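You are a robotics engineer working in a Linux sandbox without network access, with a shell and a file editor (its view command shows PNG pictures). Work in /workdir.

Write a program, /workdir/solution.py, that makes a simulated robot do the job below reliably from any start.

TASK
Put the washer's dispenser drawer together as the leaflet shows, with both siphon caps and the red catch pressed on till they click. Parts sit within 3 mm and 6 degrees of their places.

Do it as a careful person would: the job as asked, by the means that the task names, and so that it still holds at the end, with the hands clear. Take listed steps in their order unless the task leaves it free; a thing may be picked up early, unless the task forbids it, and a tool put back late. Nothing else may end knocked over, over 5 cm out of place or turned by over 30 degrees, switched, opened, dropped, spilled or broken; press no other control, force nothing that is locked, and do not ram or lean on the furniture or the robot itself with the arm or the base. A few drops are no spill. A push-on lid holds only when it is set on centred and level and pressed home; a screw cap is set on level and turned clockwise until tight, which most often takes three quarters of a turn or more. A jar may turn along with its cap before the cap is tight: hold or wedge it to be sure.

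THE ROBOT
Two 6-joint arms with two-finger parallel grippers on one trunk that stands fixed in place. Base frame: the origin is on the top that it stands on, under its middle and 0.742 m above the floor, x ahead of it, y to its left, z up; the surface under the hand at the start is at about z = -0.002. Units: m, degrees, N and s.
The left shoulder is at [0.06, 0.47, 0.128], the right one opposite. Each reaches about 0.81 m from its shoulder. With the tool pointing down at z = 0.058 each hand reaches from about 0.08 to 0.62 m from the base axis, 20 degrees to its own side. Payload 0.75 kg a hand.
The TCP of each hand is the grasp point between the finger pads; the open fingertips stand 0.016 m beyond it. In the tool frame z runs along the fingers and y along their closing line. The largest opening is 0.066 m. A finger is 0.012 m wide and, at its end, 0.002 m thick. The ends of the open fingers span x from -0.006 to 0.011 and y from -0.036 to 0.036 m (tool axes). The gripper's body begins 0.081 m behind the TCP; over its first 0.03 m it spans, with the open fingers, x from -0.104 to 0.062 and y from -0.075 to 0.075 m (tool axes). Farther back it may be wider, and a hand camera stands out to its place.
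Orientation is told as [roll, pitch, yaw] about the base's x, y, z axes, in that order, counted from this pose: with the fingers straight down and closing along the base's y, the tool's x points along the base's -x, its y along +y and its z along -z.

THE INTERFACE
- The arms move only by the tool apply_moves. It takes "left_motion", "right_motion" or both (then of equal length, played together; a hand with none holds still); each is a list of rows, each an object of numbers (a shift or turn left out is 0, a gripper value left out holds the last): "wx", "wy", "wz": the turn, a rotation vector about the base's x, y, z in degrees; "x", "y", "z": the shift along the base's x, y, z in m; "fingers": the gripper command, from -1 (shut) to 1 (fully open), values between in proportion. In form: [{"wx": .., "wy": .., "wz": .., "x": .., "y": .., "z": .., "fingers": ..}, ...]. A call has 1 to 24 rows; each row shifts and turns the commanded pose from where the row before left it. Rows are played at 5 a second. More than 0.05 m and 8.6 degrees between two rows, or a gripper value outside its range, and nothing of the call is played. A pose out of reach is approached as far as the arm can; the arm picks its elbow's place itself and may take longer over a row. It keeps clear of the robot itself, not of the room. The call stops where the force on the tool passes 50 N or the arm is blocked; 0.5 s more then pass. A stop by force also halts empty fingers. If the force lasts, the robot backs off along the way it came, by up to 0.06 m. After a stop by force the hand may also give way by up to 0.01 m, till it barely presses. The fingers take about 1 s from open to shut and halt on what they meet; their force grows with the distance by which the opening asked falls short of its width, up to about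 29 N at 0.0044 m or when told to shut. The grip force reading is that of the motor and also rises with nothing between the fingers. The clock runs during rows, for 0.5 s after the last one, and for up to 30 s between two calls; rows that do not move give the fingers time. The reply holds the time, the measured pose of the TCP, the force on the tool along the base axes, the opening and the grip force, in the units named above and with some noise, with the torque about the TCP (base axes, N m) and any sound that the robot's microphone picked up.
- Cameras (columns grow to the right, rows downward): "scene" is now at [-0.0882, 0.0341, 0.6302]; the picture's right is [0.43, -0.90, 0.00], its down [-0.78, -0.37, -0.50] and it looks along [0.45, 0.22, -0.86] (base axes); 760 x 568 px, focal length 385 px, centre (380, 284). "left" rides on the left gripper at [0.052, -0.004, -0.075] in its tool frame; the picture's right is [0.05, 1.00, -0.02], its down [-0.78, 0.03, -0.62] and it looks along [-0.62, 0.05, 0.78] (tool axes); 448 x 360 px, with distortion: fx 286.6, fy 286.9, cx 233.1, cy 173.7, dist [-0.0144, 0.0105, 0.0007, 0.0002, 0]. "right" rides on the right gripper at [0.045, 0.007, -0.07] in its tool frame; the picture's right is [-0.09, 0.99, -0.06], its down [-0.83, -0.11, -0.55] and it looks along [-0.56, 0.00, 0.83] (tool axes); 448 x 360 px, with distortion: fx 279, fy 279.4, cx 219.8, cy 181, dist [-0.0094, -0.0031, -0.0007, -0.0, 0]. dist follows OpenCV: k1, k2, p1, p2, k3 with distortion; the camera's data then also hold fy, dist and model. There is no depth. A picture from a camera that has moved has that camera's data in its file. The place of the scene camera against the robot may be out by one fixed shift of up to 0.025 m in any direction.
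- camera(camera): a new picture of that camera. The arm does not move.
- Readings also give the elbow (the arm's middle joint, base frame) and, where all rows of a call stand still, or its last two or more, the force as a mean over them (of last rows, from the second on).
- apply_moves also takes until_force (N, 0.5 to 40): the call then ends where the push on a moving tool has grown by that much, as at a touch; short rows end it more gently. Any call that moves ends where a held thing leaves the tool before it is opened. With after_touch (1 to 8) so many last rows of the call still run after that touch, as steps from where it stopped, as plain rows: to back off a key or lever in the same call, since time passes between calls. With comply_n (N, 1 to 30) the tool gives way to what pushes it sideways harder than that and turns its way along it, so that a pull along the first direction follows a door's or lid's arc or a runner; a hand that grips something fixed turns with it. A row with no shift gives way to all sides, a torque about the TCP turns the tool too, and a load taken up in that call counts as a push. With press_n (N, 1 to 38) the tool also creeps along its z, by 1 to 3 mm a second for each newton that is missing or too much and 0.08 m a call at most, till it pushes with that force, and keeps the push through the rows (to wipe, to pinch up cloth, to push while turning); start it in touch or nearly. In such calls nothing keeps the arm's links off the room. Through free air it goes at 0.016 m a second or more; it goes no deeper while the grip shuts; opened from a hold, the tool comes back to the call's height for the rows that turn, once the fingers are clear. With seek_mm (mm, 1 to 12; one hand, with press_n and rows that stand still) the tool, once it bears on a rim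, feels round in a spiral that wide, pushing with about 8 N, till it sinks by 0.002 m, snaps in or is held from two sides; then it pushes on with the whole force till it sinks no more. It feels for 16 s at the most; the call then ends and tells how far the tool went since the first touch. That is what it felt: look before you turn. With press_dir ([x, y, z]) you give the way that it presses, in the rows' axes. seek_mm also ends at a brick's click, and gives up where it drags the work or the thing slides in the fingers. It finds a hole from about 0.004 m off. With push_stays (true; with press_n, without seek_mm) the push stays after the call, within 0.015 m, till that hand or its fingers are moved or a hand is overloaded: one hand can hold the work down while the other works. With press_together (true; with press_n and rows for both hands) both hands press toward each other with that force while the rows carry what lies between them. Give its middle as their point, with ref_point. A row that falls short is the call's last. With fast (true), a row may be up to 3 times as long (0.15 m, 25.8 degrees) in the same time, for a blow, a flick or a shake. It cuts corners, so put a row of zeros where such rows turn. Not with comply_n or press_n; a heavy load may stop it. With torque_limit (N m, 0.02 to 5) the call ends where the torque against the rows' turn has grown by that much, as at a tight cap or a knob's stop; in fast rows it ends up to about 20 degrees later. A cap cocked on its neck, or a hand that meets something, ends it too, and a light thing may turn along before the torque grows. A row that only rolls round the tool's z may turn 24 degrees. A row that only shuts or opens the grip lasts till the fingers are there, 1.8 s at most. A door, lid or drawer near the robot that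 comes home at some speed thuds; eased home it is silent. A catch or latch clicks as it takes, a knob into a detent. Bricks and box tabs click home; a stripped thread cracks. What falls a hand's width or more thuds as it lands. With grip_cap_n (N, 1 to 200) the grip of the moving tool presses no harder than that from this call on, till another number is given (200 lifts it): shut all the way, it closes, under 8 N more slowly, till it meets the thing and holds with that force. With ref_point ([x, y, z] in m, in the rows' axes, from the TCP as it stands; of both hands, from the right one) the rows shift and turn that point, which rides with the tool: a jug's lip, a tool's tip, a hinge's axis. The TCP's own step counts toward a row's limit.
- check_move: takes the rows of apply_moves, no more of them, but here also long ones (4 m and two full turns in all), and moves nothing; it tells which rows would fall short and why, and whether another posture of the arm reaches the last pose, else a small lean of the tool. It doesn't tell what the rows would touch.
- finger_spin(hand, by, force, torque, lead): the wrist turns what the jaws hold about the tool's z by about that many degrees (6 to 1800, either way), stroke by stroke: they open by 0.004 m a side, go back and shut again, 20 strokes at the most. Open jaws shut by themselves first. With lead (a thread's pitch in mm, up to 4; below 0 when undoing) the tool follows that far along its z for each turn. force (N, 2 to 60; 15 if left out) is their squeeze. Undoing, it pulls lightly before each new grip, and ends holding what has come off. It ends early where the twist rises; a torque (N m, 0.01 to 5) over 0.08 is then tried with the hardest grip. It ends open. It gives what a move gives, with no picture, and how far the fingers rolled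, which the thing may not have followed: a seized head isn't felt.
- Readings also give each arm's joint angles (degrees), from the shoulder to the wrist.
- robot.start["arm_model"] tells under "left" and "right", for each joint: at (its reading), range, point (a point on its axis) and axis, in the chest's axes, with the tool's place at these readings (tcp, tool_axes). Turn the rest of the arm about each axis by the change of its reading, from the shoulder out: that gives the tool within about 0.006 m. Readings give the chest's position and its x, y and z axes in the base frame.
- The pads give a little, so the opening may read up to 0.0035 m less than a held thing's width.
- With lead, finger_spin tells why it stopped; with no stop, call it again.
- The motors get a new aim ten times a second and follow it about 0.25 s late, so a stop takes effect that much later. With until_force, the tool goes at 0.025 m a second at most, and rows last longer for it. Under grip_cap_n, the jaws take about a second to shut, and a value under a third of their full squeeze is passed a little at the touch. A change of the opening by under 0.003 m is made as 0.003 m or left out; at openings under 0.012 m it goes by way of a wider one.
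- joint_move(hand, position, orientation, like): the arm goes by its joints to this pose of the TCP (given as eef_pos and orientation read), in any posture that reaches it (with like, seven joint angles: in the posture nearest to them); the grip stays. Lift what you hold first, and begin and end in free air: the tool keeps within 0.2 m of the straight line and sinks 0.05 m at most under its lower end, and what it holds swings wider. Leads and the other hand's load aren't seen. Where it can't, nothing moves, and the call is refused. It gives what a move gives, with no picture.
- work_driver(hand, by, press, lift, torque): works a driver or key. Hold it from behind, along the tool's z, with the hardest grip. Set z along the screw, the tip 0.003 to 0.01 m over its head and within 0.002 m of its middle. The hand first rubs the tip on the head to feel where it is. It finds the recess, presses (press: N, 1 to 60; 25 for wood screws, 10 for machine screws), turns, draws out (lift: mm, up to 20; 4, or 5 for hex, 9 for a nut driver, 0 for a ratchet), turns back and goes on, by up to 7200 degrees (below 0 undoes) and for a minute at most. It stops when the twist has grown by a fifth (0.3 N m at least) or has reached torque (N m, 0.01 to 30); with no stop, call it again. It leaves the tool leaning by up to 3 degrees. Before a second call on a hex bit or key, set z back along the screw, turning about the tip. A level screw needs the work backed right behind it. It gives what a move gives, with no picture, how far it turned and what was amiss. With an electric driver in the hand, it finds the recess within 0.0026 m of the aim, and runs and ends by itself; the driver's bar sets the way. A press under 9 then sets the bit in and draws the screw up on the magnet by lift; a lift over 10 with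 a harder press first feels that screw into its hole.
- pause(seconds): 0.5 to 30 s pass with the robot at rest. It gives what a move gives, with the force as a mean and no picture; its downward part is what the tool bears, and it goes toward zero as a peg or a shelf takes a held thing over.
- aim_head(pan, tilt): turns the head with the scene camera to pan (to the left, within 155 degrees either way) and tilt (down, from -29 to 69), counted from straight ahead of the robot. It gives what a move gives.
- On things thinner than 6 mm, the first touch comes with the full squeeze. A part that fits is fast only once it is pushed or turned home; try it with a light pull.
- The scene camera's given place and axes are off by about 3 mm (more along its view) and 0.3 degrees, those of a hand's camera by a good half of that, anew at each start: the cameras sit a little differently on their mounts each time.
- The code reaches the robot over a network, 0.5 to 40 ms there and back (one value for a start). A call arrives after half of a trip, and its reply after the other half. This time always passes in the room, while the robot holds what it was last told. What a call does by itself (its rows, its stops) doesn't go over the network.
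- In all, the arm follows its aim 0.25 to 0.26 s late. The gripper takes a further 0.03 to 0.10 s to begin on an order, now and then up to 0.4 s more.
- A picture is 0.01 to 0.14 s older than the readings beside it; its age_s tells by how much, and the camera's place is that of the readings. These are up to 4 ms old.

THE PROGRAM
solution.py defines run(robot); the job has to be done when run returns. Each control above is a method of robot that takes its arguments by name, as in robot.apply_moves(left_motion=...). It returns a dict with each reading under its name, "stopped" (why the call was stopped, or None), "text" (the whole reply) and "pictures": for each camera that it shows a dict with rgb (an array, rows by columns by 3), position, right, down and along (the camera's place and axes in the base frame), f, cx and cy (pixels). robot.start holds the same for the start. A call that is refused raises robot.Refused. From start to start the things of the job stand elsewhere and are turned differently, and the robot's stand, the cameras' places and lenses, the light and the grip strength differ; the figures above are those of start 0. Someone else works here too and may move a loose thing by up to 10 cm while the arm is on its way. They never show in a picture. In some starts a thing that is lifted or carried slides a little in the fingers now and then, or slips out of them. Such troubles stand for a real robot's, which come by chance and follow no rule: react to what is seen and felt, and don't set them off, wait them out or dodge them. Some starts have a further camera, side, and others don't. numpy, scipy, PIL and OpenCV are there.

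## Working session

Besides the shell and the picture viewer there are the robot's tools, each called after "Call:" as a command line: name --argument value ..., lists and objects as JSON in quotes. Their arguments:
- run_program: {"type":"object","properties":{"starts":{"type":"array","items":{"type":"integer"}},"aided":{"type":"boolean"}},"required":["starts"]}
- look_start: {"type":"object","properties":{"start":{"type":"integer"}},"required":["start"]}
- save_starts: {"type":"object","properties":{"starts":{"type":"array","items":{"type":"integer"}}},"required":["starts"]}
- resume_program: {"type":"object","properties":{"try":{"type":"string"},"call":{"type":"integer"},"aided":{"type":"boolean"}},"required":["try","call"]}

Start 0 reads:
t: 0.0
left_eef_pos: [0.3733, 0.4659, 0.25]
left_orientation: [0.2, 0.8, 0.0]
left_force: [0.7, -0.1, 1.1]
left_wrist_torque: [-0.05, -0.02, -0.02]
left_width: 0.0661
left_grasp_force: 0.0
left_joint angles: [0.9, -8.1, 0.0, 95.0, -0.2, 94.0, 0.8]
left_elbow: [0.0769, 0.4698, 0.4329]
right_eef_pos: [0.3949, -0.4697, 0.203]
right_orientation: [-0.2, 0.9, 0.4]
right_force: [0.7, 0.5, 0.2]
right_wrist_torque: [0.01, -0.06, -0.01]
right_width: 0.0661
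right_grasp_force: 0.1
right_joint angles: [0.2, -3.8, 0.0, 99.3, -0.2, 85.4, -0.2]
right_elbow: [0.1001, -0.47, 0.4309]
chest position: [0.0, -0.0002, 0.128]
chest axes: [[1.0, 0.0, 0.0], [0.0, 1.0, 0.0], [0.0, 0.0, 1.0]]
head pan, tilt: [25.4, 59.8]
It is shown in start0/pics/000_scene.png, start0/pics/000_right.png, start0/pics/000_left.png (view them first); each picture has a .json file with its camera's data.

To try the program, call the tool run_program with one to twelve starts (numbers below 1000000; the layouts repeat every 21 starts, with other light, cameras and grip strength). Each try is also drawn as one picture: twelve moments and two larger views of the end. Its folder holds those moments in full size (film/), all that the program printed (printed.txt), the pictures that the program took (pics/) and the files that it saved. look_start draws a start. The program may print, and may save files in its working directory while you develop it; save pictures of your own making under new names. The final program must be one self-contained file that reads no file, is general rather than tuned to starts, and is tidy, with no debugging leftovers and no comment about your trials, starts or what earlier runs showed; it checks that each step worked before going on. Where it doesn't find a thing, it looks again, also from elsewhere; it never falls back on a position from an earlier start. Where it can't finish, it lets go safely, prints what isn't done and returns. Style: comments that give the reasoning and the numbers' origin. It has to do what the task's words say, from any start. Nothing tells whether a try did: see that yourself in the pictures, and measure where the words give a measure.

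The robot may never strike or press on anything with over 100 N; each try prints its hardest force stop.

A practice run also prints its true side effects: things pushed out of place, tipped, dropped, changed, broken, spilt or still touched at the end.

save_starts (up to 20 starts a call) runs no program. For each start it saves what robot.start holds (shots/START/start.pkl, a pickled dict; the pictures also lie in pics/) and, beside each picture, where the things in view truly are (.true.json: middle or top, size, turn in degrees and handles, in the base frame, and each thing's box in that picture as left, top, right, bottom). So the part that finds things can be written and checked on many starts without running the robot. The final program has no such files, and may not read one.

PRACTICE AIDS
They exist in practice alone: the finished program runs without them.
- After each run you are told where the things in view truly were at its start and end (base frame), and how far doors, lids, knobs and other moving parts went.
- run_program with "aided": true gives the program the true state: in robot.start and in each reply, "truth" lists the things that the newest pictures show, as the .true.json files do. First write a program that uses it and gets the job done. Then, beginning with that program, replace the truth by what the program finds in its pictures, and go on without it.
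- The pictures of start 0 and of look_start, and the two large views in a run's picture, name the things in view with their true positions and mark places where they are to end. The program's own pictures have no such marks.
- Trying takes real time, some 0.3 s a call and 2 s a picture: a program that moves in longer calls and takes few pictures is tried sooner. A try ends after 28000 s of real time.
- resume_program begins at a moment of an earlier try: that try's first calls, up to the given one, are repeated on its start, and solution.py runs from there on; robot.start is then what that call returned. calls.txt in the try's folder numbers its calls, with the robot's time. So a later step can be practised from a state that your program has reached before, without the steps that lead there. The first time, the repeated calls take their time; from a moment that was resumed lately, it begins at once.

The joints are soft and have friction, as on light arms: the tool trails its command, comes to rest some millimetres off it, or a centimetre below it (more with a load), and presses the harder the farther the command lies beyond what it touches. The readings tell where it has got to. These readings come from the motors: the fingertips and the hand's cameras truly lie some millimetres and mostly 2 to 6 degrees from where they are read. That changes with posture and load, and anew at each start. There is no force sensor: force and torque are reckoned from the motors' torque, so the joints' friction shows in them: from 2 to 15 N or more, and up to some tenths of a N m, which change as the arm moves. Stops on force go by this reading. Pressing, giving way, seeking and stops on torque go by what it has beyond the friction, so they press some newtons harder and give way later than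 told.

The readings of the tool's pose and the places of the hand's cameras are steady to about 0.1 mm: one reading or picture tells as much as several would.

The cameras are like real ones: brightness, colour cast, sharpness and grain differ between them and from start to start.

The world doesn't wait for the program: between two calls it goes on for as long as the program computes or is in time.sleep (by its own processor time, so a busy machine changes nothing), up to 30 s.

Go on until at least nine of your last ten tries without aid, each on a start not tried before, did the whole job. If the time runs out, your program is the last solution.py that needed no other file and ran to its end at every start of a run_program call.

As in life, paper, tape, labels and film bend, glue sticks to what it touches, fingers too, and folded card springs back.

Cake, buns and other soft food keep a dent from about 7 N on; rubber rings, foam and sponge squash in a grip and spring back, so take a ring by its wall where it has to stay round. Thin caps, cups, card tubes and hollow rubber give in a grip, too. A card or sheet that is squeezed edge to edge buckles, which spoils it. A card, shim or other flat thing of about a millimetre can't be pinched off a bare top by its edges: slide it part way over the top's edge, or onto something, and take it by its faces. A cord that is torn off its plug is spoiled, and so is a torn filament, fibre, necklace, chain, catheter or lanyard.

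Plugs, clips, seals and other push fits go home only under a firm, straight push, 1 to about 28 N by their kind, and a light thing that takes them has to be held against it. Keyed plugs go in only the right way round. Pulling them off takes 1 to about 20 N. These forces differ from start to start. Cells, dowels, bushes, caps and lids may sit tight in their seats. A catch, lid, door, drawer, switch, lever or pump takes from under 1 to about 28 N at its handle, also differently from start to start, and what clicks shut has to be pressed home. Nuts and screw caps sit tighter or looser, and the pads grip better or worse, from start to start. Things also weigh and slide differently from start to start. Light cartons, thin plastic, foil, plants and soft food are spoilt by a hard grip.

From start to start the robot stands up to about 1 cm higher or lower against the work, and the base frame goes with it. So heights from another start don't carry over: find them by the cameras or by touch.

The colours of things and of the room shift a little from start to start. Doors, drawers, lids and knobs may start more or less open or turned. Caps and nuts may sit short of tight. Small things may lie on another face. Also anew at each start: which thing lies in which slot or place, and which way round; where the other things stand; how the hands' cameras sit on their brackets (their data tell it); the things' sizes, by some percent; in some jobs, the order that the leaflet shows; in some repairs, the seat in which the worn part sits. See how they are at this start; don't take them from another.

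```bash
cd /workdir; ls -laR . | head -50; for f in start0/pics/*.json; do echo $f; cat $f; echo; done; nproc; free -g; python -c "import cv2, scipy, numpy; print(cv2.__version__, scipy.__version__, numpy.__version__)"
```

```text
.:
total 16
drwxr-xr-x  4 agent agent 4096 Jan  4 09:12 .
drwxr-xr-x 22 root  root  4096 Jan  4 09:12 ..
drwxr-xr-x  2 agent agent 4096 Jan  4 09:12 pics
drwxr-xr-x  3 agent agent 4096 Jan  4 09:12 start0

./pics:
total 8
drwxr-xr-x 2 agent agent 4096 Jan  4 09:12 .
drwxr-xr-x 4 agent agent 4096 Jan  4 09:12 ..

./start0:
total 12
drwxr-xr-x 3 agent agent 4096 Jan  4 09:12 .
drwxr-xr-x 4 agent agent 4096 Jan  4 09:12 ..
drwxr-xr-x 2 agent agent 4096 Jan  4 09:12 pics

./start0/pics:
total 1060
drwxr-xr-x 2 agent agent   4096 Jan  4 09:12 .
drwxr-xr-x 3 agent agent   4096 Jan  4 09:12 ..
-rw-r--r-- 1 agent agent    273 Jan  1  1970 000_left.json
-rw-r--r-- 1 agent agent 207016 Jan  1  1970 000_left.png
-rw-r--r-- 1 agent agent    278 Jan  1  1970 000_right.json
-rw-r--r-- 1 agent agent 140980 Jan  1  1970 000_right.png
-rw-r--r-- 1 agent agent    199 Jan  1  1970 000_scene.json
-rw-r--r-- 1 agent agent 710102 Jan  1  1970 000_scene.png
start0/pics/000_left.json
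{"position": [0.3213, 0.4619, 0.3255], "right": [-0.0501, 0.9984, 0.0259], "down": [0.7921, 0.024, 0.6099], "along": [0.6083, 0.051, -0.792], "f": 286.6, "cx": 233.1, "cy": 173.7, "fy": 286.9, "dist": [-0.0144, 0.0105, 0.0007, 0.0002, 0], "model": "radial", "age_s": 0.025}
start0/pics/000_right.json
{"position": [0.3499, -0.4624, 0.2736], "right": [0.0864, 0.9948, 0.0551], "down": [0.8361, -0.1025, 0.5389], "along": [0.5417, -0.0004, -0.8406], "f": 279.0, "cx": 219.8, "cy": 181.0, "fy": 279.4, "dist": [-0.0094, -0.0031, -0.0007, -0.0, 0], "model": "radial", "age_s": 0.023}
start0/pics/000_scene.json
{"position": [-0.0882, 0.0341, 0.6302], "right": [0.4286, -0.9035, 0.0], "down": [-0.7807, -0.3704, -0.5034], "along": [0.4548, 0.2158, -0.8641], "f": 385.3, "cx": 380.0, "cy": 284.0, "age_s": 0.028}
2
               total        used        free      shared  buff/cache   available
Mem:               3           0           3           0           0           3
Swap:              0           0           0
4.12.0 1.16.1 2.3.5
```

View /workdir/start0/pics/000_scene.png

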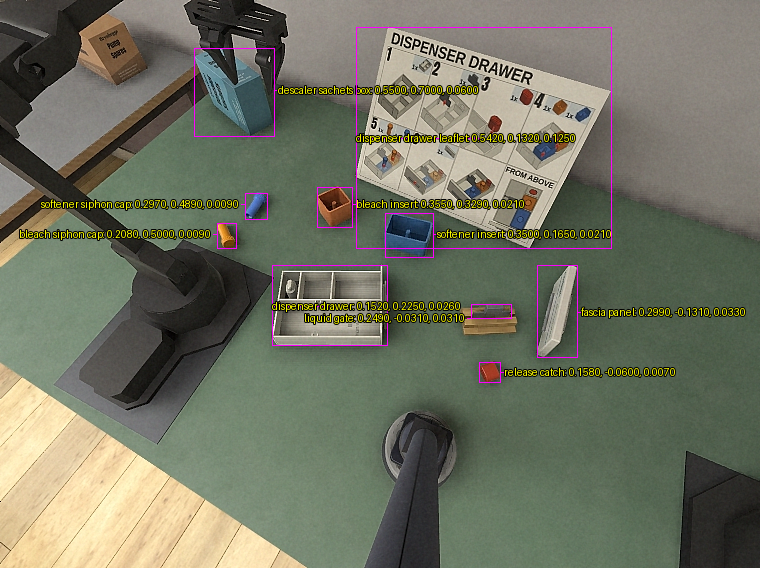

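View /workdir/start0/pics/000_right.png

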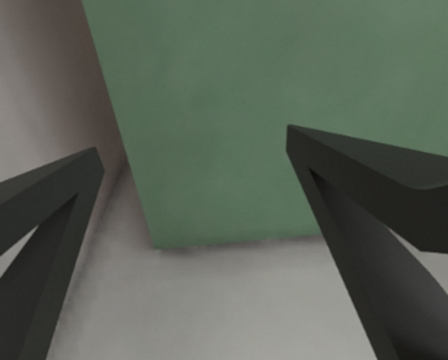

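View /workdir/start0/pics/000_left.png

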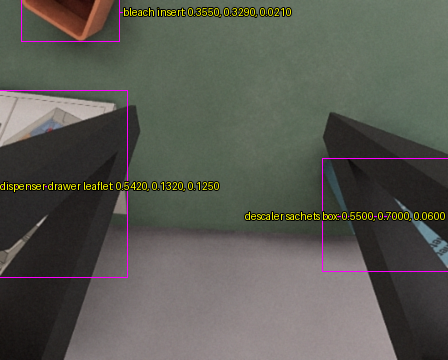

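Call:
save_starts --starts '[0,1,2,3,4,5,6,7,8,9,10,11,12,13,14,15,16,17,18,19]'

```text
shots/0: start.pkl, pics/000_scene.true.json, pics/000_right.true.json, pics/000_left.true.json
shots/1: start.pkl, pics/000_scene.true.json, pics/000_right.true.json, pics/000_left.true.json, pics/000_side.true.json
shots/2: start.pkl, pics/000_scene.true.json, pics/000_right.true.json, pics/000_left.true.json
shots/3: start.pkl, pics/000_scene.true.json, pics/000_right.true.json, pics/000_left.true.json, pics/000_side.true.json
shots/4: start.pkl, pics/000_scene.true.json, pics/000_right.true.json, pics/000_left.true.json
shots/5: start.pkl, pics/000_scene.true.json, pics/000_right.true.json, pics/000_left.true.json, pics/000_side.true.json
shots/6: start.pkl, pics/000_scene.true.json, pics/000_right.true.json, pics/000_left.true.json, pics/000_side.true.json
shots/7: start.pkl, pics/000_scene.true.json, pics/000_right.true.json, pics/000_left.true.json
shots/8: start.pkl, pics/000_scene.true.json, pics/000_right.true.json, pics/000_left.true.json, pics/000_side.true.json
shots/9: start.pkl, pics/000_scene.true.json, pics/000_right.true.json, pics/000_left.true.json
shots/10: start.pkl, pics/000_scene.true.json, pics/000_right.true.json, pics/000_left.true.json
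shots/11: start.pkl, pics/000_scene.true.json, pics/000_right.true.json, pics/000_left.true.json, pics/000_side.true.json
shots/12: start.pkl, pics/000_scene.true.json, pics/000_right.true.json, pics/000_left.true.json, pics/000_side.true.json
shots/13: start.pkl, pics/000_scene.true.json, pics/000_right.true.json, pics/000_left.true.json, pics/000_side.true.json
shots/14: start.pkl, pics/000_scene.true.json, pics/000_right.true.json, pics/000_left.true.json, pics/000_side.true.json
shots/15: start.pkl, pics/000_scene.true.json, pics/000_right.true.json, pics/000_left.true.json, pics/000_side.true.json
shots/16: start.pkl, pics/000_scene.true.json, pics/000_right.true.json, pics/000_left.true.json, pics/000_side.true.json
shots/17: start.pkl, pics/000_scene.true.json, pics/000_right.true.json, pics/000_left.true.json, pics/000_side.true.json
shots/18: start.pkl, pics/000_scene.true.json, pics/000_right.true.json, pics/000_left.true.json, pics/000_side.true.json
shots/19: start.pkl, pics/000_scene.true.json, pics/000_right.true.json, pics/000_left.true.json, pics/000_side.true.json
```

Call:
look_start --start 1

```text
t: 0.0
left_eef_pos: [0.2806, 0.2156, 0.2865]
left_orientation: [0.7, 0.6, -0.1]
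left_force: [0.1, -0.2, -0.9]
left_wrist_torque: [0.02, -0.02, -0.01]
left_width: 0.0661
left_grasp_force: 0.1
left_joint angles: [49.1, -2.7, 0.0, 82.0, 0.1, 101.7, 48.9]
left_elbow: [0.09, 0.4359, 0.4309]
right_eef_pos: [0.3431, -0.082, 0.2349]
right_orientation: [-0.8, 0.6, 0.2]
right_force: [0.3, 0.1, 0.4]
right_wrist_torque: [-0.02, -0.03, -0.03]
right_width: 0.0661
right_grasp_force: 0.0
right_joint angles: [53.9, 27.6, 0.0, 49.3, 0.0, 104.1, 53.7]
right_elbow: [0.173, -0.315, 0.3659]
chest position: [0.0002, -0.0, 0.128]
chest axes: [[1.0, 0.0001, 0.0], [-0.0001, 1.0, 0.0], [0.0, 0.0, 1.0]]
pictures: runs/002_start1/pics/000_scene.png, runs/002_start1/pics/000_right.png, runs/002_start1/pics/000_left.png, runs/002_start1/pics/000_side.png
```

```bash
cd /workdir; cat shots/0/pics/000_scene.true.json; echo; cat shots/1/pics/000_scene.true.json; ls shots/1/pics; python -c "
import pickle
d=pickle.load(open('shots/1/start.pkl','rb'))
for k,v in d.items():
    if k=='pictures':
        for c,p in v.items():
            print(c,{a:(b if a!='rgb' else b.shape) for a,b in p.items()})
    else: print(k,':',v)
"
```

```text
{"time_s": 0.0, "things": [{"name": "dispenser drawer", "centre": [0.152, 0.225, 0.026], "size": [0.129, 0.189, 0.056], "yaw": 25.0, "tilt": 0, "foot_top_z": [-0.002, 0.055], "box": [272, 265, 387, 345]}, {"name": "softener insert", "centre": [0.35, 0.165, 0.021], "size": [0.053, 0.083, 0.046], "yaw": -172.0, "tilt": 0, "foot_top_z": [-0.002, 0.045], "box": [385, 213, 433, 257]}, {"name": "bleach insert", "centre": [0.355, 0.329, 0.021], "size": [0.053, 0.053, 0.046], "yaw": 147.0, "tilt": 0, "foot_top_z": [-0.002, 0.045], "box": [317, 187, 352, 227]}, {"name": "liquid gate", "centre": [0.249, -0.031, 0.031], "size": [0.065, 0.008, 0.052], "yaw": 117.0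, "tilt": 0, "foot_top_z": [0.004, 0.057], "box": [471, 304, 511, 318]}, {"name": "fascia panel", "centre": [0.299, -0.131, 0.033], "size": [0.151, 0.026, 0.07], "yaw": -179.0, "tilt": 0, "foot_top_z": [-0.002, 0.068], "box": [537, 265, 577, 357]}, {"name": "softener siphon cap", "centre": [0.297, 0.489, 0.009], "size": [0.023, 0.023, 0.054], "yaw": -176.0, "tilt": 86, "foot_top_z": [-0.005, 0.022], "box": [245, 193, 267, 219]}, {"name": "bleach siphon cap", "centre": [0.208, 0.5, 0.009], "size": [0.023, 0.023, 0.054], "yaw": 54.0, "tilt": 86, "foot_top_z": [-0.005, 0.022], "box": [217, 223, 236, 248]}, {"name": "release catch", "centre": [0.158, -0.06, 0.007], "size": [0.028, 0.018, 0.022], "yaw": -137.0, "tilt": 90, "foot_top_z": [-0.002, 0.016], "box": [479, 362, 500, 382]}, {"name": "descaler sachets box", "centre": [0.55, 0.7, 0.06], "size": [0.123, 0.07, 0.169], "yaw": 159.0, "tilt": 90, "foot_top_z": [-0.002, 0.122], "box": [194, 48, 274, 136]}, {"name": "dispenser drawer leaflet", "centre": [0.542, 0.132, 0.125], "size": [0.4, 0.184, 0.253], "yaw": -95.0, "tilt": 0, "foot_top_z": [-0.002, 0.251], "box": [356, 27, 611, 248]}]}
{"time_s": 0.0, "things": [{"name": "dispenser drawer", "centre": [0.267, 0.098, 0.021], "size": [0.119, 0.173, 0.052], "yaw": 64.0, "tilt": 0, "foot_top_z": [-0.005, 0.047], "box": [303, 310, 353, 353]}, {"name": "softener insert", "centre": [0.438, 0.11, 0.017], "size": [0.049, 0.076, 0.043], "yaw": -50.0, "tilt": 0, "foot_top_z": [-0.005, 0.038], "box": [289, 300, 319, 322]}, {"name": "bleach insert", "centre": [0.372, 0.321, 0.017], "size": [0.049, 0.049, 0.043], "yaw": 44.0, "tilt": 0, "foot_top_z": [-0.005, 0.038], "box": [226, 320, 251, 344]}, {"name": "liquid gate", "centre": [0.22, -0.083, 0.025], "size": [0.059, 0.007, 0.048], "yaw":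 77.0, "tilt": 0, "foot_top_z": [0.001, 0.049], "box": [386, 316, 402, 330]}, {"name": "fascia panel", "centre": [0.212, -0.337, 0.027], "size": [0.139, 0.024, 0.064], "yaw": 89.0, "tilt": 0, "foot_top_z": [-0.005, 0.059], "box": [456, 296, 501, 324]}, {"name": "softener siphon cap", "centre": [0.235, 0.269, 0.005], "size": [0.021, 0.021, 0.05], "yaw": 105.0, "tilt": 86, "foot_top_z": [-0.007, 0.017], "box": [262, 345, 283, 358]}, {"name": "bleach siphon cap", "centre": [0.42, 0.218, 0.005], "size": [0.021, 0.021, 0.05], "yaw": 77.0, "tilt": 86, "foot_top_z": [-0.007, 0.017], "box": [261, 318, 280, 327]}, {"name": "release catch", "centre": [0.357, -0.051, 0.004], "size": [0.026, 0.017, 0.02], "yaw": 117.0, "tilt": 90, "foot_top_z": [-0.005, 0.012], "box": [361, 312, 372, 320]}, {"name": "slotted block", "centre": [0.22, -0.083, 0.005], "size": [0.083, 0.046, 0.019], "yaw": -103.0, "tilt": 0, "foot_top_z": [-0.005, 0.014], "box": [381, 327, 401, 339]}, {"name": "dispenser drawer leaflet", "centre": [0.625, -0.009, 0.122], "size": [0.401, 0.184, 0.253], "yaw": -83.0, "tilt": 0, "foot_top_z": [-0.005, 0.248], "box": [250, 202, 390, 313]}]}000_left.json
000_left.png
000_left.true.json
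000_right.json
000_right.png
000_right.true.json
000_scene.json
000_scene.png
000_scene.true.json
000_side.json
000_side.png
000_side.true.json
stopped : None
text : t: 0.0
left_eef_pos: [0.2806, 0.2156, 0.2865]
left_orientation: [0.7, 0.6, -0.1]
left_force: [0.1, -0.2, -0.9]
left_wrist_torque: [0.02, -0.02, -0.01]
left_width: 0.0661
left_grasp_force: 0.1
left_joint angles: [49.1, -2.7, 0.0, 82.0, 0.1, 101.7, 48.9]
left_elbow: [0.09, 0.4359, 0.4309]
right_eef_pos: [0.3431, -0.082, 0.2349]
right_orientation: [-0.8, 0.6, 0.2]
right_force: [0.3, 0.1, 0.4]
right_wrist_torque: [-0.02, -0.03, -0.03]
right_width: 0.0661
right_grasp_force: 0.0
right_joint angles: [53.9, 27.6, 0.0, 49.3, 0.0, 104.1, 53.7]
right_elbow: [0.173, -0.315, 0.3659]
chest position: [0.0002, -0.0, 0.128]
chest axes: [[1.0, 0.0001, 0.0], [-0.0001, 1.0, 0.0], [0.0, 0.0, 1.0]]
t : 0.0
left_eef_pos : [0.2806, 0.2156, 0.2865]
left_orientation : [0.7, 0.6, -0.1]
left_force : [0.1, -0.2, -0.9]
left_wrist_torque : [0.02, -0.02, -0.01]
left_width : 0.0661
left_grasp_force : 0.1
left_joint angles : [49.1, -2.7, 0.0, 82.0, 0.1, 101.7, 48.9]
left_elbow : [0.09, 0.4359, 0.4309]
right_eef_pos : [0.3431, -0.082, 0.2349]
right_orientation : [-0.8, 0.6, 0.2]
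right_force : [0.3, 0.1, 0.4]
right_wrist_torque : [-0.02, -0.03, -0.03]
right_width : 0.0661
right_grasp_force : 0.0
right_joint angles : [53.9, 27.6, 0.0, 49.3, 0.0, 104.1, 53.7]
right_elbow : [0.173, -0.315, 0.3659]
chest position : [0.0002, -0.0, 0.128]
chest axes : [[1.0, 0.0001, 0.0], [-0.0001, 1.0, 0.0], [0.0, 0.0, 1.0]]
scene {'position': array([-1.5555,  0.7558,  0.8813]), 'right': array([-0.4146, -0.91  ,  0.    ]), 'down': array([-0.3183,  0.145 , -0.9368]), 'along': array([ 0.8525, -0.3884, -0.3498]), 'f': 780.3, 'cx': 380.0, 'cy': 284.0, 'age_s': 0.121, 'rgb': (568, 760, 3)}
right {'position': array([ 0.292 , -0.0829,  0.3111]), 'right': array([0.1185, 0.9928, 0.0194]), 'down': array([ 0.8074, -0.1077,  0.5801]), 'along': array([ 0.578 , -0.053 , -0.8143]), 'f': 269.6, 'cx': 234.8, 'cy': 180.6, 'fy': 269.6, 'dist': array([-0.0219, -0.0134, -0.0004,  0.0006,  0.    ]), 'model': 'radial', 'age_s': 0.098, 'rgb': (360, 448, 3)}
left {'position': array([0.2324, 0.2163, 0.361 ]), 'right': array([ 0.0397,  0.9992, -0.0022]), 'down': array([ 0.8135, -0.031 ,  0.5807]), 'along': array([ 0.5801, -0.0249, -0.8141]), 'f': 268.9, 'cx': 222.1, 'cy': 178.4, 'fy': 269.6, 'dist': array([-0.0507,  0.0168,  0.0012, -0.0007,  0.    ]), 'model': 'radial', 'age_s': 0.097, 'rgb': (360, 448, 3)}
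side {'position': array([0.3333, 1.1129, 0.937 ]), 'right': array([-0.9981,  0.0611,  0.    ]), 'down': array([ 0.0366,  0.597 , -0.8014]), 'along': array([-0.049 , -0.7999, -0.5981]), 'f': 450.6, 'cx': 264.0, 'cy': 164.0, 'age_s': 0.09, 'rgb': (328, 528, 3)}
arm_model : {'left': {'at': [49.07, -2.73, 0.0, 81.98, 0.06, 101.68, 48.9], 'range': [[-175.0, 175.0], [-104.0, 70.0], [0.0, 0.0], [2.0, 178.0], [-175.0, 175.0], [-105.0, 126.0], [-175.0, 175.0]], 'point': [[0.06, 0.47, -0.048], [0.06, 0.47, 0.0], [0.06, 0.47, 0.0], [0.0896, 0.4358, 0.3025], [0.2183, 0.2874, 0.3398], [0.2827, 0.2131, 0.3584], [0.2815, 0.2144, 0.2537]], 'axis': [[0.0, 0.0, -1.0], [0.7555, 0.6551, 0.0], [0.0, 0.0, 0.0], [0.7555, 0.6551, 0.0], [-0.6436, 0.7423, -0.1864], [0.7557, 0.6549, -0.0011], [0.0116, -0.0117, 0.9999]], 'slides': [False, False, False, False, False, False, False], 'tcp': [0.2805, 0.2155, 0.1587], 'tool_axes': [[-0.9999, 0.0023, 0.0108], [0.0024, 0.9999, 0.0117], [-0.0108, 0.0117, -0.9999]]}, 'right': {'at': [53.88, 27.56, 0.0, 49.28, 0.05, 104.14, 53.69], 'range': [[-175.0, 175.0], [-104.0, 70.0], [0.0, 0.0], [2.0, 178.0], [-175.0, 175.0], [-105.0, 126.0], [-175.0, 175.0]], 'point': [[0.06, -0.47, -0.048], [0.06, -0.47, 0.0], [0.06, -0.47, 0.0], [0.173, -0.3152, 0.2384], [0.2878, -0.1579, 0.2839], [0.3452, -0.0793, 0.3067], [0.3441, -0.0807, 0.202]], 'axis': [[0.0, 0.0, 1.0], [-0.8077, 0.5895, 0.0], [0.0, 0.0, 0.0], [-0.8077, 0.5895, 0.0], [0.5741, 0.7865, 0.2275], [-0.8078, 0.5894, 0.0008], [-0.0108, -0.0135, -0.9999]], 'slides': [False, False, False, False, False, False, False], 'tcp': [0.3431, -0.082, 0.107], 'tool_axes': [[-0.9999, -0.0026, 0.0101], [-0.0028, 0.9999, -0.0135], [-0.01, -0.0135, -0.9999]]}}
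```

View /workdir/runs/002_start1/pics/000_scene.png

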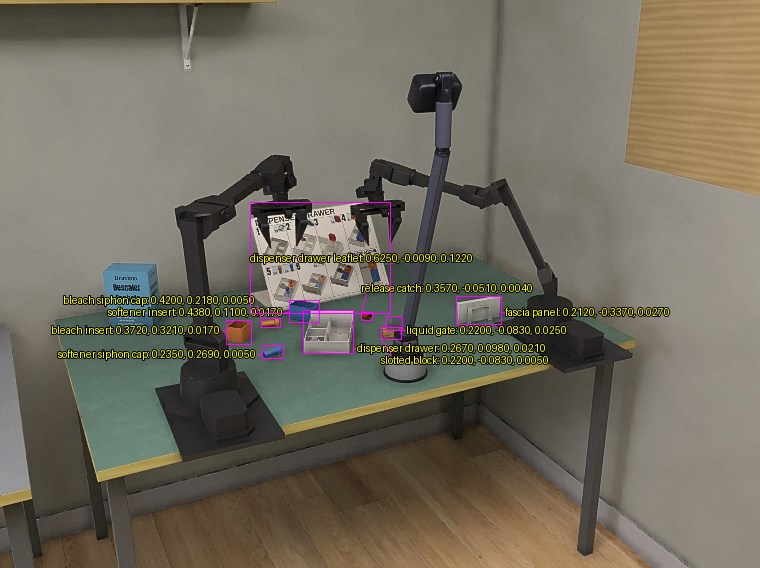

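View /workdir/runs/002_start1/pics/000_side.png

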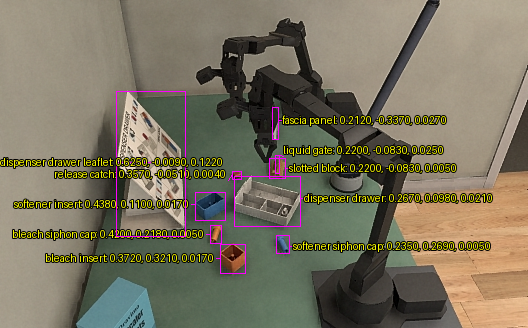

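```bash
cd /workdir; mkdir -p tmp; cat > tmp/ov.py <<'E'
import pickle, json, numpy as np, cv2
ims=[]
for s in range(20):
    d=pickle.load(open(f'shots/{s}/start.pkl','rb'))
    p=d['pictures']['scene']
    print(s,p['position'],p['along'],p['f'],p['rgb'].shape, d.get('head pan, tilt'), 'side' in d['pictures'], d['left_eef_pos'], d['right_eef_pos'], d['pictures']['left']['rgb'].shape)
    im=cv2.resize(p['rgb'],(760,568))[:,:,::-1].copy()
    cv2.putText(im,str(s),(10,30),0,1,(0,0,255),2)
    ims.append(im)
for k in range(5):
    a=ims[4*k:4*k+4]
    cv2.imwrite(f'tmp/ov{k}.png',np.vstack([np.hstack(a[:2]),np.hstack(a[2:])]))
E
python tmp/ov.py
python - <<'E'
import json,glob
for s in range(20):
    T={}
    for f in glob.glob(f'/workdir/shots/{s}/pics/*.true.json'):
        for t in json.load(open(f))['things']: T[t['name']]=t
    print('---',s)
    if s<7:
      for n,t in T.items(): print('  ',n,t['centre'],t['size'],t['yaw'],t['tilt'],t['foot_top_z'], {k:v for k,v in t.items() if k not in('name','centre','size','yaw','tilt','foot_top_z','box')})
E
```

```text
0 [-0.0882  0.0341  0.6302] [ 0.4548  0.2158 -0.8641] 385.3 (568, 760, 3) [25.4, 59.8] False [0.3733, 0.4659, 0.25] [0.3949, -0.4697, 0.203] (360, 448, 3)
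1 [-1.5555  0.7558  0.8813] [ 0.8525 -0.3884 -0.3498] 780.3 (568, 760, 3) None True [0.2806, 0.2156, 0.2865] [0.3431, -0.082, 0.2349] (360, 448, 3)
2 [-0.0776  0.0086  0.6335] [ 0.5345  0.0558 -0.8433] 342.9 (568, 760, 3) [6.0, 57.5] False [0.2858, 0.306, 0.3312] [0.3951, -0.47, 0.2024] (360, 448, 3)
3 [-1.3798  0.781   1.2248] [ 0.7702 -0.3292 -0.5463] 780.3 (568, 760, 3) None True [0.2953, 0.3912, 0.271] [0.395, -0.4703, 0.2024] (360, 448, 3)
4 [-0.0792 -0.0082  0.6319] [ 0.5187 -0.0522 -0.8534] 288.4 (568, 760, 3) [-5.8, 58.6] False [0.3465, 0.4142, 0.2655] [0.289, 0.0071, 0.2075] (360, 448, 3)
5 [-1.4191  1.0323  1.2953] [ 0.7456 -0.4402 -0.5003] 780.3 (568, 760, 3) None True [0.28, 0.4369, 0.3247] [0.3951, -0.4706, 0.2027] (360, 448, 3)
6 [-1.9961  0.7504  1.2545] [ 0.865  -0.2707 -0.4226] 780.3 (568, 760, 3) None True [0.2859, 0.2085, 0.2883] [0.284, -0.0498, 0.2348] (360, 448, 3)
7 [-1.0469  0.8595  1.4395] [ 0.6811 -0.3355 -0.6508] 780.3 (568, 760, 3) None False [0.2993, 0.4498, 0.3061] [0.2886, 0.0126, 0.2073] (360, 448, 3)
8 [-1.2645  1.0363  1.1344] [ 0.7461 -0.453  -0.4879] 780.3 (568, 760, 3) None True [0.333, 0.3792, 0.2693] [0.2885, 0.006, 0.2162] (360, 448, 3)
9 [-0.0795  0.0215  0.6339] [ 0.5237  0.1396 -0.8404] 286.1 (568, 760, 3) [14.9, 57.2] False [0.2802, 0.3105, 0.3127] [0.3953, -0.4694, 0.2024] (360, 448, 3)
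10 [-0.0723 -0.0049  0.6386] [ 0.5866 -0.0329 -0.8092] 333.4 (568, 760, 3) [-3.2, 54.0] False [0.3409, 0.3728, 0.2647] [0.2888, -0.0006, 0.2102] (360, 448, 3)
11 [-0.7903  1.3018  1.3077] [ 0.5198 -0.6175 -0.5903] 780.3 (568, 760, 3) None True [0.3018, 0.326, 0.2707] [0.3962, -0.4704, 0.2662] (360, 448, 3)
12 [-0.9613  2.7995  1.4398] [ 0.3663 -0.8405 -0.3992] 780.3 (568, 760, 3) None True [0.2749, 0.3148, 0.3244] [0.3951, -0.4694, 0.2026] (360, 448, 3)
13 [-1.0779  2.6777  1.3645] [ 0.413  -0.8219 -0.3924] 780.3 (568, 760, 3) None True [0.2554, 0.3319, 0.3349] [0.3947, -0.4697, 0.2025] (360, 448, 3)
14 [-0.8577  0.8227  1.4488] [ 0.5649 -0.4218 -0.7092] 780.3 (568, 760, 3) None True [0.3412, 0.2411, 0.2124] [0.3439, -0.08, 0.2108] (360, 448, 3)
15 [-0.9335  0.6302  1.4312] [ 0.606  -0.3471 -0.7157] 780.3 (568, 760, 3) None True [0.3335, 0.2982, 0.2631] [0.2878, -0.0162, 0.216] (360, 448, 3)
16 [-1.5445  0.9     1.3571] [ 0.7703 -0.3401 -0.5394] 780.3 (568, 760, 3) None True [0.3277, 0.503, 0.3326] [0.3957, -0.4705, 0.2032] (360, 448, 3)
17 [-1.9171  0.6587  1.2897] [ 0.8389 -0.271  -0.4721] 780.3 (568, 760, 3) None True [0.2611, 0.3278, 0.3411] [0.2891, 0.0039, 0.2206] (360, 448, 3)
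18 [0.3083 1.5933 0.9258] [ 0.0163 -0.8761 -0.4819] 780.3 (568, 760, 3) None True [0.3285, 0.3967, 0.2478] [0.2883, 0.0032, 0.2133] (360, 448, 3)
19 [-0.0784  0.0148  0.6335] [ 0.5289  0.0961 -0.8432] 313.6 (568, 760, 3) [10.3, 57.5] True [0.3063, 0.176, 0.2864] [0.3358, -0.108, 0.2535] (360, 448, 3)
--- 0
   dispenser drawer [0.152, 0.225, 0.026] [0.129, 0.189, 0.056] 25.0 0 [-0.002, 0.055] {}
   softener insert [0.35, 0.165, 0.021] [0.053, 0.083, 0.046] -172.0 0 [-0.002, 0.045] {}
   bleach insert [0.355, 0.329, 0.021] [0.053, 0.053, 0.046] 147.0 0 [-0.002, 0.045] {}
   liquid gate [0.249, -0.031, 0.031] [0.065, 0.008, 0.052] 117.0 0 [0.004, 0.057] {}
   fascia panel [0.299, -0.131, 0.033] [0.151, 0.026, 0.07] -179.0 0 [-0.002, 0.068] {}
   softener siphon cap [0.297, 0.489, 0.009] [0.023, 0.023, 0.054] -176.0 86 [-0.005, 0.022] {}
   bleach siphon cap [0.208, 0.5, 0.009] [0.023, 0.023, 0.054] 54.0 86 [-0.005, 0.022] {}
   release catch [0.158, -0.06, 0.007] [0.028, 0.018, 0.022] -137.0 90 [-0.002, 0.016] {}
   descaler sachets box [0.55, 0.7, 0.06] [0.123, 0.07, 0.169] 159.0 90 [-0.002, 0.122] {}
   dispenser drawer leaflet [0.542, 0.132, 0.125] [0.4, 0.184, 0.253] -95.0 0 [-0.002, 0.251] {}
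--- 1
   dispenser drawer [0.267, 0.098, 0.021] [0.119, 0.173, 0.052] 64.0 0 [-0.005, 0.047] {}
   softener insert [0.438, 0.11, 0.017] [0.049, 0.076, 0.043] -50.0 0 [-0.005, 0.038] {}
   bleach insert [0.372, 0.321, 0.017] [0.049, 0.049, 0.043] 44.0 0 [-0.005, 0.038] {}
   liquid gate [0.22, -0.083, 0.025] [0.059, 0.007, 0.048] 77.0 0 [0.001, 0.049] {}
   fascia panel [0.212, -0.337, 0.027] [0.139, 0.024, 0.064] 89.0 0 [-0.005, 0.059] {}
   softener siphon cap [0.235, 0.269, 0.005] [0.021, 0.021, 0.05] 105.0 86 [-0.007, 0.017] {}
   bleach siphon cap [0.42, 0.218, 0.005] [0.021, 0.021, 0.05] 77.0 86 [-0.007, 0.017] {}
   release catch [0.357, -0.051, 0.004] [0.026, 0.017, 0.02] 117.0 90 [-0.005, 0.012] {}
   slotted block [0.22, -0.083, 0.005] [0.083, 0.046, 0.019] -103.0 0 [-0.005, 0.014] {}
   dispenser drawer leaflet [0.625, -0.009, 0.122] [0.401, 0.184, 0.253] -83.0 0 [-0.005, 0.248] {}
--- 2
   dispenser drawer [0.139, 0.144, 0.021] [0.128, 0.187, 0.056] 164.0 0 [-0.007, 0.049] {}
   softener insert [0.322, -0.007, 0.016] [0.052, 0.082, 0.046] -166.0 0 [-0.007, 0.039] {}
   bleach insert [0.188, 0.323, 0.016] [0.052, 0.052, 0.046] 106.0 0 [-0.007, 0.039] {}
   liquid gate [0.328, 0.369, 0.025] [0.064, 0.008, 0.052] 29.0 0 [-0.001, 0.051] {}
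   fascia panel [0.208, -0.021, 0.028] [0.15, 0.026, 0.069] -122.0 0 [-0.007, 0.062] {}
   softener siphon cap [0.309, 0.204, 0.004] [0.023, 0.023, 0.054] -117.0 86 [-0.009, 0.017] {}
   bleach siphon cap [0.3, 0.12, 0.004] [0.023, 0.023, 0.054] -23.0 86 [-0.009, 0.017] {}
   release catch [0.333, 0.428, 0.002] [0.028, 0.018, 0.022] 174.0 90 [-0.007, 0.011] {}
   slotted block [0.329, 0.35, 0.003] [0.09, 0.05, 0.02] -154.0 0 [-0.007, 0.013] {}
   dispenser drawer leaflet [0.56, 0.205, 0.122] [0.407, 0.187, 0.257] -85.0 0 [-0.007, 0.251] {}
--- 3
   dispenser drawer [0.077, 0.145, 0.017] [0.123, 0.18, 0.054] -99.0 0 [-0.01, 0.044] {}
   softener insert [0.322, 0.264, 0.012] [0.05, 0.079, 0.044] -91.0 0 [-0.01, 0.035] {}
   bleach insert [0.183, 0.345, 0.012] [0.05, 0.05, 0.044] 169.0 0 [-0.01, 0.035] {}
   liquid gate [0.203, -0.02, 0.021] [0.062, 0.008, 0.05] 95.0 0 [-0.004, 0.046] {}
   fascia panel [0.231, -0.209, 0.024] [0.144, 0.025, 0.066] -87.0 0 [-0.01, 0.057] {}
   softener siphon cap [0.009, 0.298, 0.0] [0.022, 0.022, 0.052] 166.0 86 [-0.012, 0.013] {}
   bleach siphon cap [0.302, 0.07, 0.0] [0.022, 0.022, 0.052] -38.0 86 [-0.012, 0.013] {}
   release catch [0.437, -0.056, -0.001] [0.027, 0.017, 0.021] 42.0 90 [-0.01, 0.008] {}
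   dispenser drawer leaflet [0.504, 0.297, 0.124] [0.423, 0.194, 0.267] -100.0 0 [-0.01, 0.257] {}
--- 4
   dispenser drawer [0.405, 0.186, 0.018] [0.125, 0.183, 0.055] -84.0 0 [-0.009, 0.045] {}
   softener insert [0.247, 0.269, 0.013] [0.051, 0.08, 0.045] -105.0 0 [-0.009, 0.036] {}
   bleach insert [0.219, 0.059, 0.013] [0.051, 0.051, 0.045] 81.0 0 [-0.009, 0.036] {}
   liquid gate [0.388, 0.034, 0.022] [0.063, 0.008, 0.051] 89.0 0 [-0.003, 0.047] {}
   fascia panel [0.172, -0.089, 0.024] [0.147, 0.025, 0.067] 25.0 0 [-0.009, 0.058] {}
   softener siphon cap [0.265, 0.144, 0.001] [0.023, 0.023, 0.053] -62.0 86 [-0.012, 0.014] {}
   bleach siphon cap [0.156, 0.282, 0.001] [0.023, 0.023, 0.053] 69.0 86 [-0.012, 0.014] {}
   release catch [0.04, 0.192, 0.0] [0.027, 0.018, 0.021] 72.0 90 [-0.009, 0.008] {}
   slotted block [0.388, 0.034, 0.0] [0.088, 0.049, 0.02] -91.0 0 [-0.009, 0.01] {}
   dispenser drawer leaflet [0.63, 0.188, 0.123] [0.42, 0.193, 0.265] -83.0 0 [-0.009, 0.256] {}
   descaler sachets box [0.539, 0.696, 0.025] [0.125, 0.068, 0.149] -46.0 90 [-0.009, 0.058] {}
--- 5
   dispenser drawer [0.434, 0.186, 0.028] [0.136, 0.199, 0.06] 174.0 0 [-0.002, 0.058] {}
   softener insert [0.297, -0.082, 0.023] [0.056, 0.088, 0.049] 175.0 0 [-0.002, 0.047] {}
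   bleach insert [0.279, 0.455, 0.023] [0.056, 0.056, 0.049] 116.0 0 [-0.002, 0.047] {}
   liquid gate [0.229, 0.203, 0.032] [0.068, 0.009, 0.055] -85.0 0 [0.005, 0.06] {}
   fascia panel [0.152, -0.233, 0.035] [0.16, 0.028, 0.073] -117.0 0 [-0.002, 0.072] {}
   softener siphon cap [0.243, 0.037, 0.009] [0.025, 0.025, 0.057] 74.0 86 [-0.005, 0.024] {}
   bleach siphon cap [0.362, 0.375, 0.009] [0.025, 0.025, 0.057] 160.0 86 [-0.005, 0.024] {}
   release catch [0.422, -0.059, 0.008] [0.03, 0.019, 0.023] 10.0 90 [-0.002, 0.017] {}
   slotted block [0.229, 0.203, 0.009] [0.096, 0.053, 0.021] 95.0 0 [-0.002, 0.02] {}
--- 6
   dispenser drawer [0.272, 0.07, 0.023] [0.119, 0.174, 0.052] -131.0 0 [-0.003, 0.049] {}
   softener insert [0.382, 0.267, 0.018] [0.049, 0.077, 0.043] 141.0 0 [-0.003, 0.04] {}
   bleach insert [0.351, -0.108, 0.018] [0.049, 0.049, 0.043] -100.0 0 [-0.003, 0.04] {}
   liquid gate [0.45, 0.134, 0.027] [0.06, 0.007, 0.048] 133.0 0 [0.003, 0.051] {}
   fascia panel [0.201, -0.125, 0.029] [0.14, 0.024, 0.064] -167.0 0 [-0.003, 0.061] {}
   softener siphon cap [0.246, 0.26, 0.007] [0.022, 0.022, 0.05] 41.0 86 [-0.006, 0.019] {}
   bleach siphon cap [0.203, 0.339, 0.007] [0.022, 0.022, 0.05] -142.0 86 [-0.006, 0.019] {}
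   release catch [0.392, -0.311, 0.005] [0.026, 0.017, 0.02] -148.0 90 [-0.003, 0.014] {}
   slotted block [0.45, 0.134, 0.006] [0.084, 0.047, 0.019] -47.0 0 [-0.003, 0.016] {}
   dispenser drawer leaflet [0.64, 0.075, 0.128] [0.415, 0.19, 0.262] -92.0 0 [-0.003, 0.259] {}
--- 7
--- 8
--- 9
--- 10
--- 11
--- 12
--- 13
--- 14
--- 15
--- 16
--- 17
--- 18
--- 19
```

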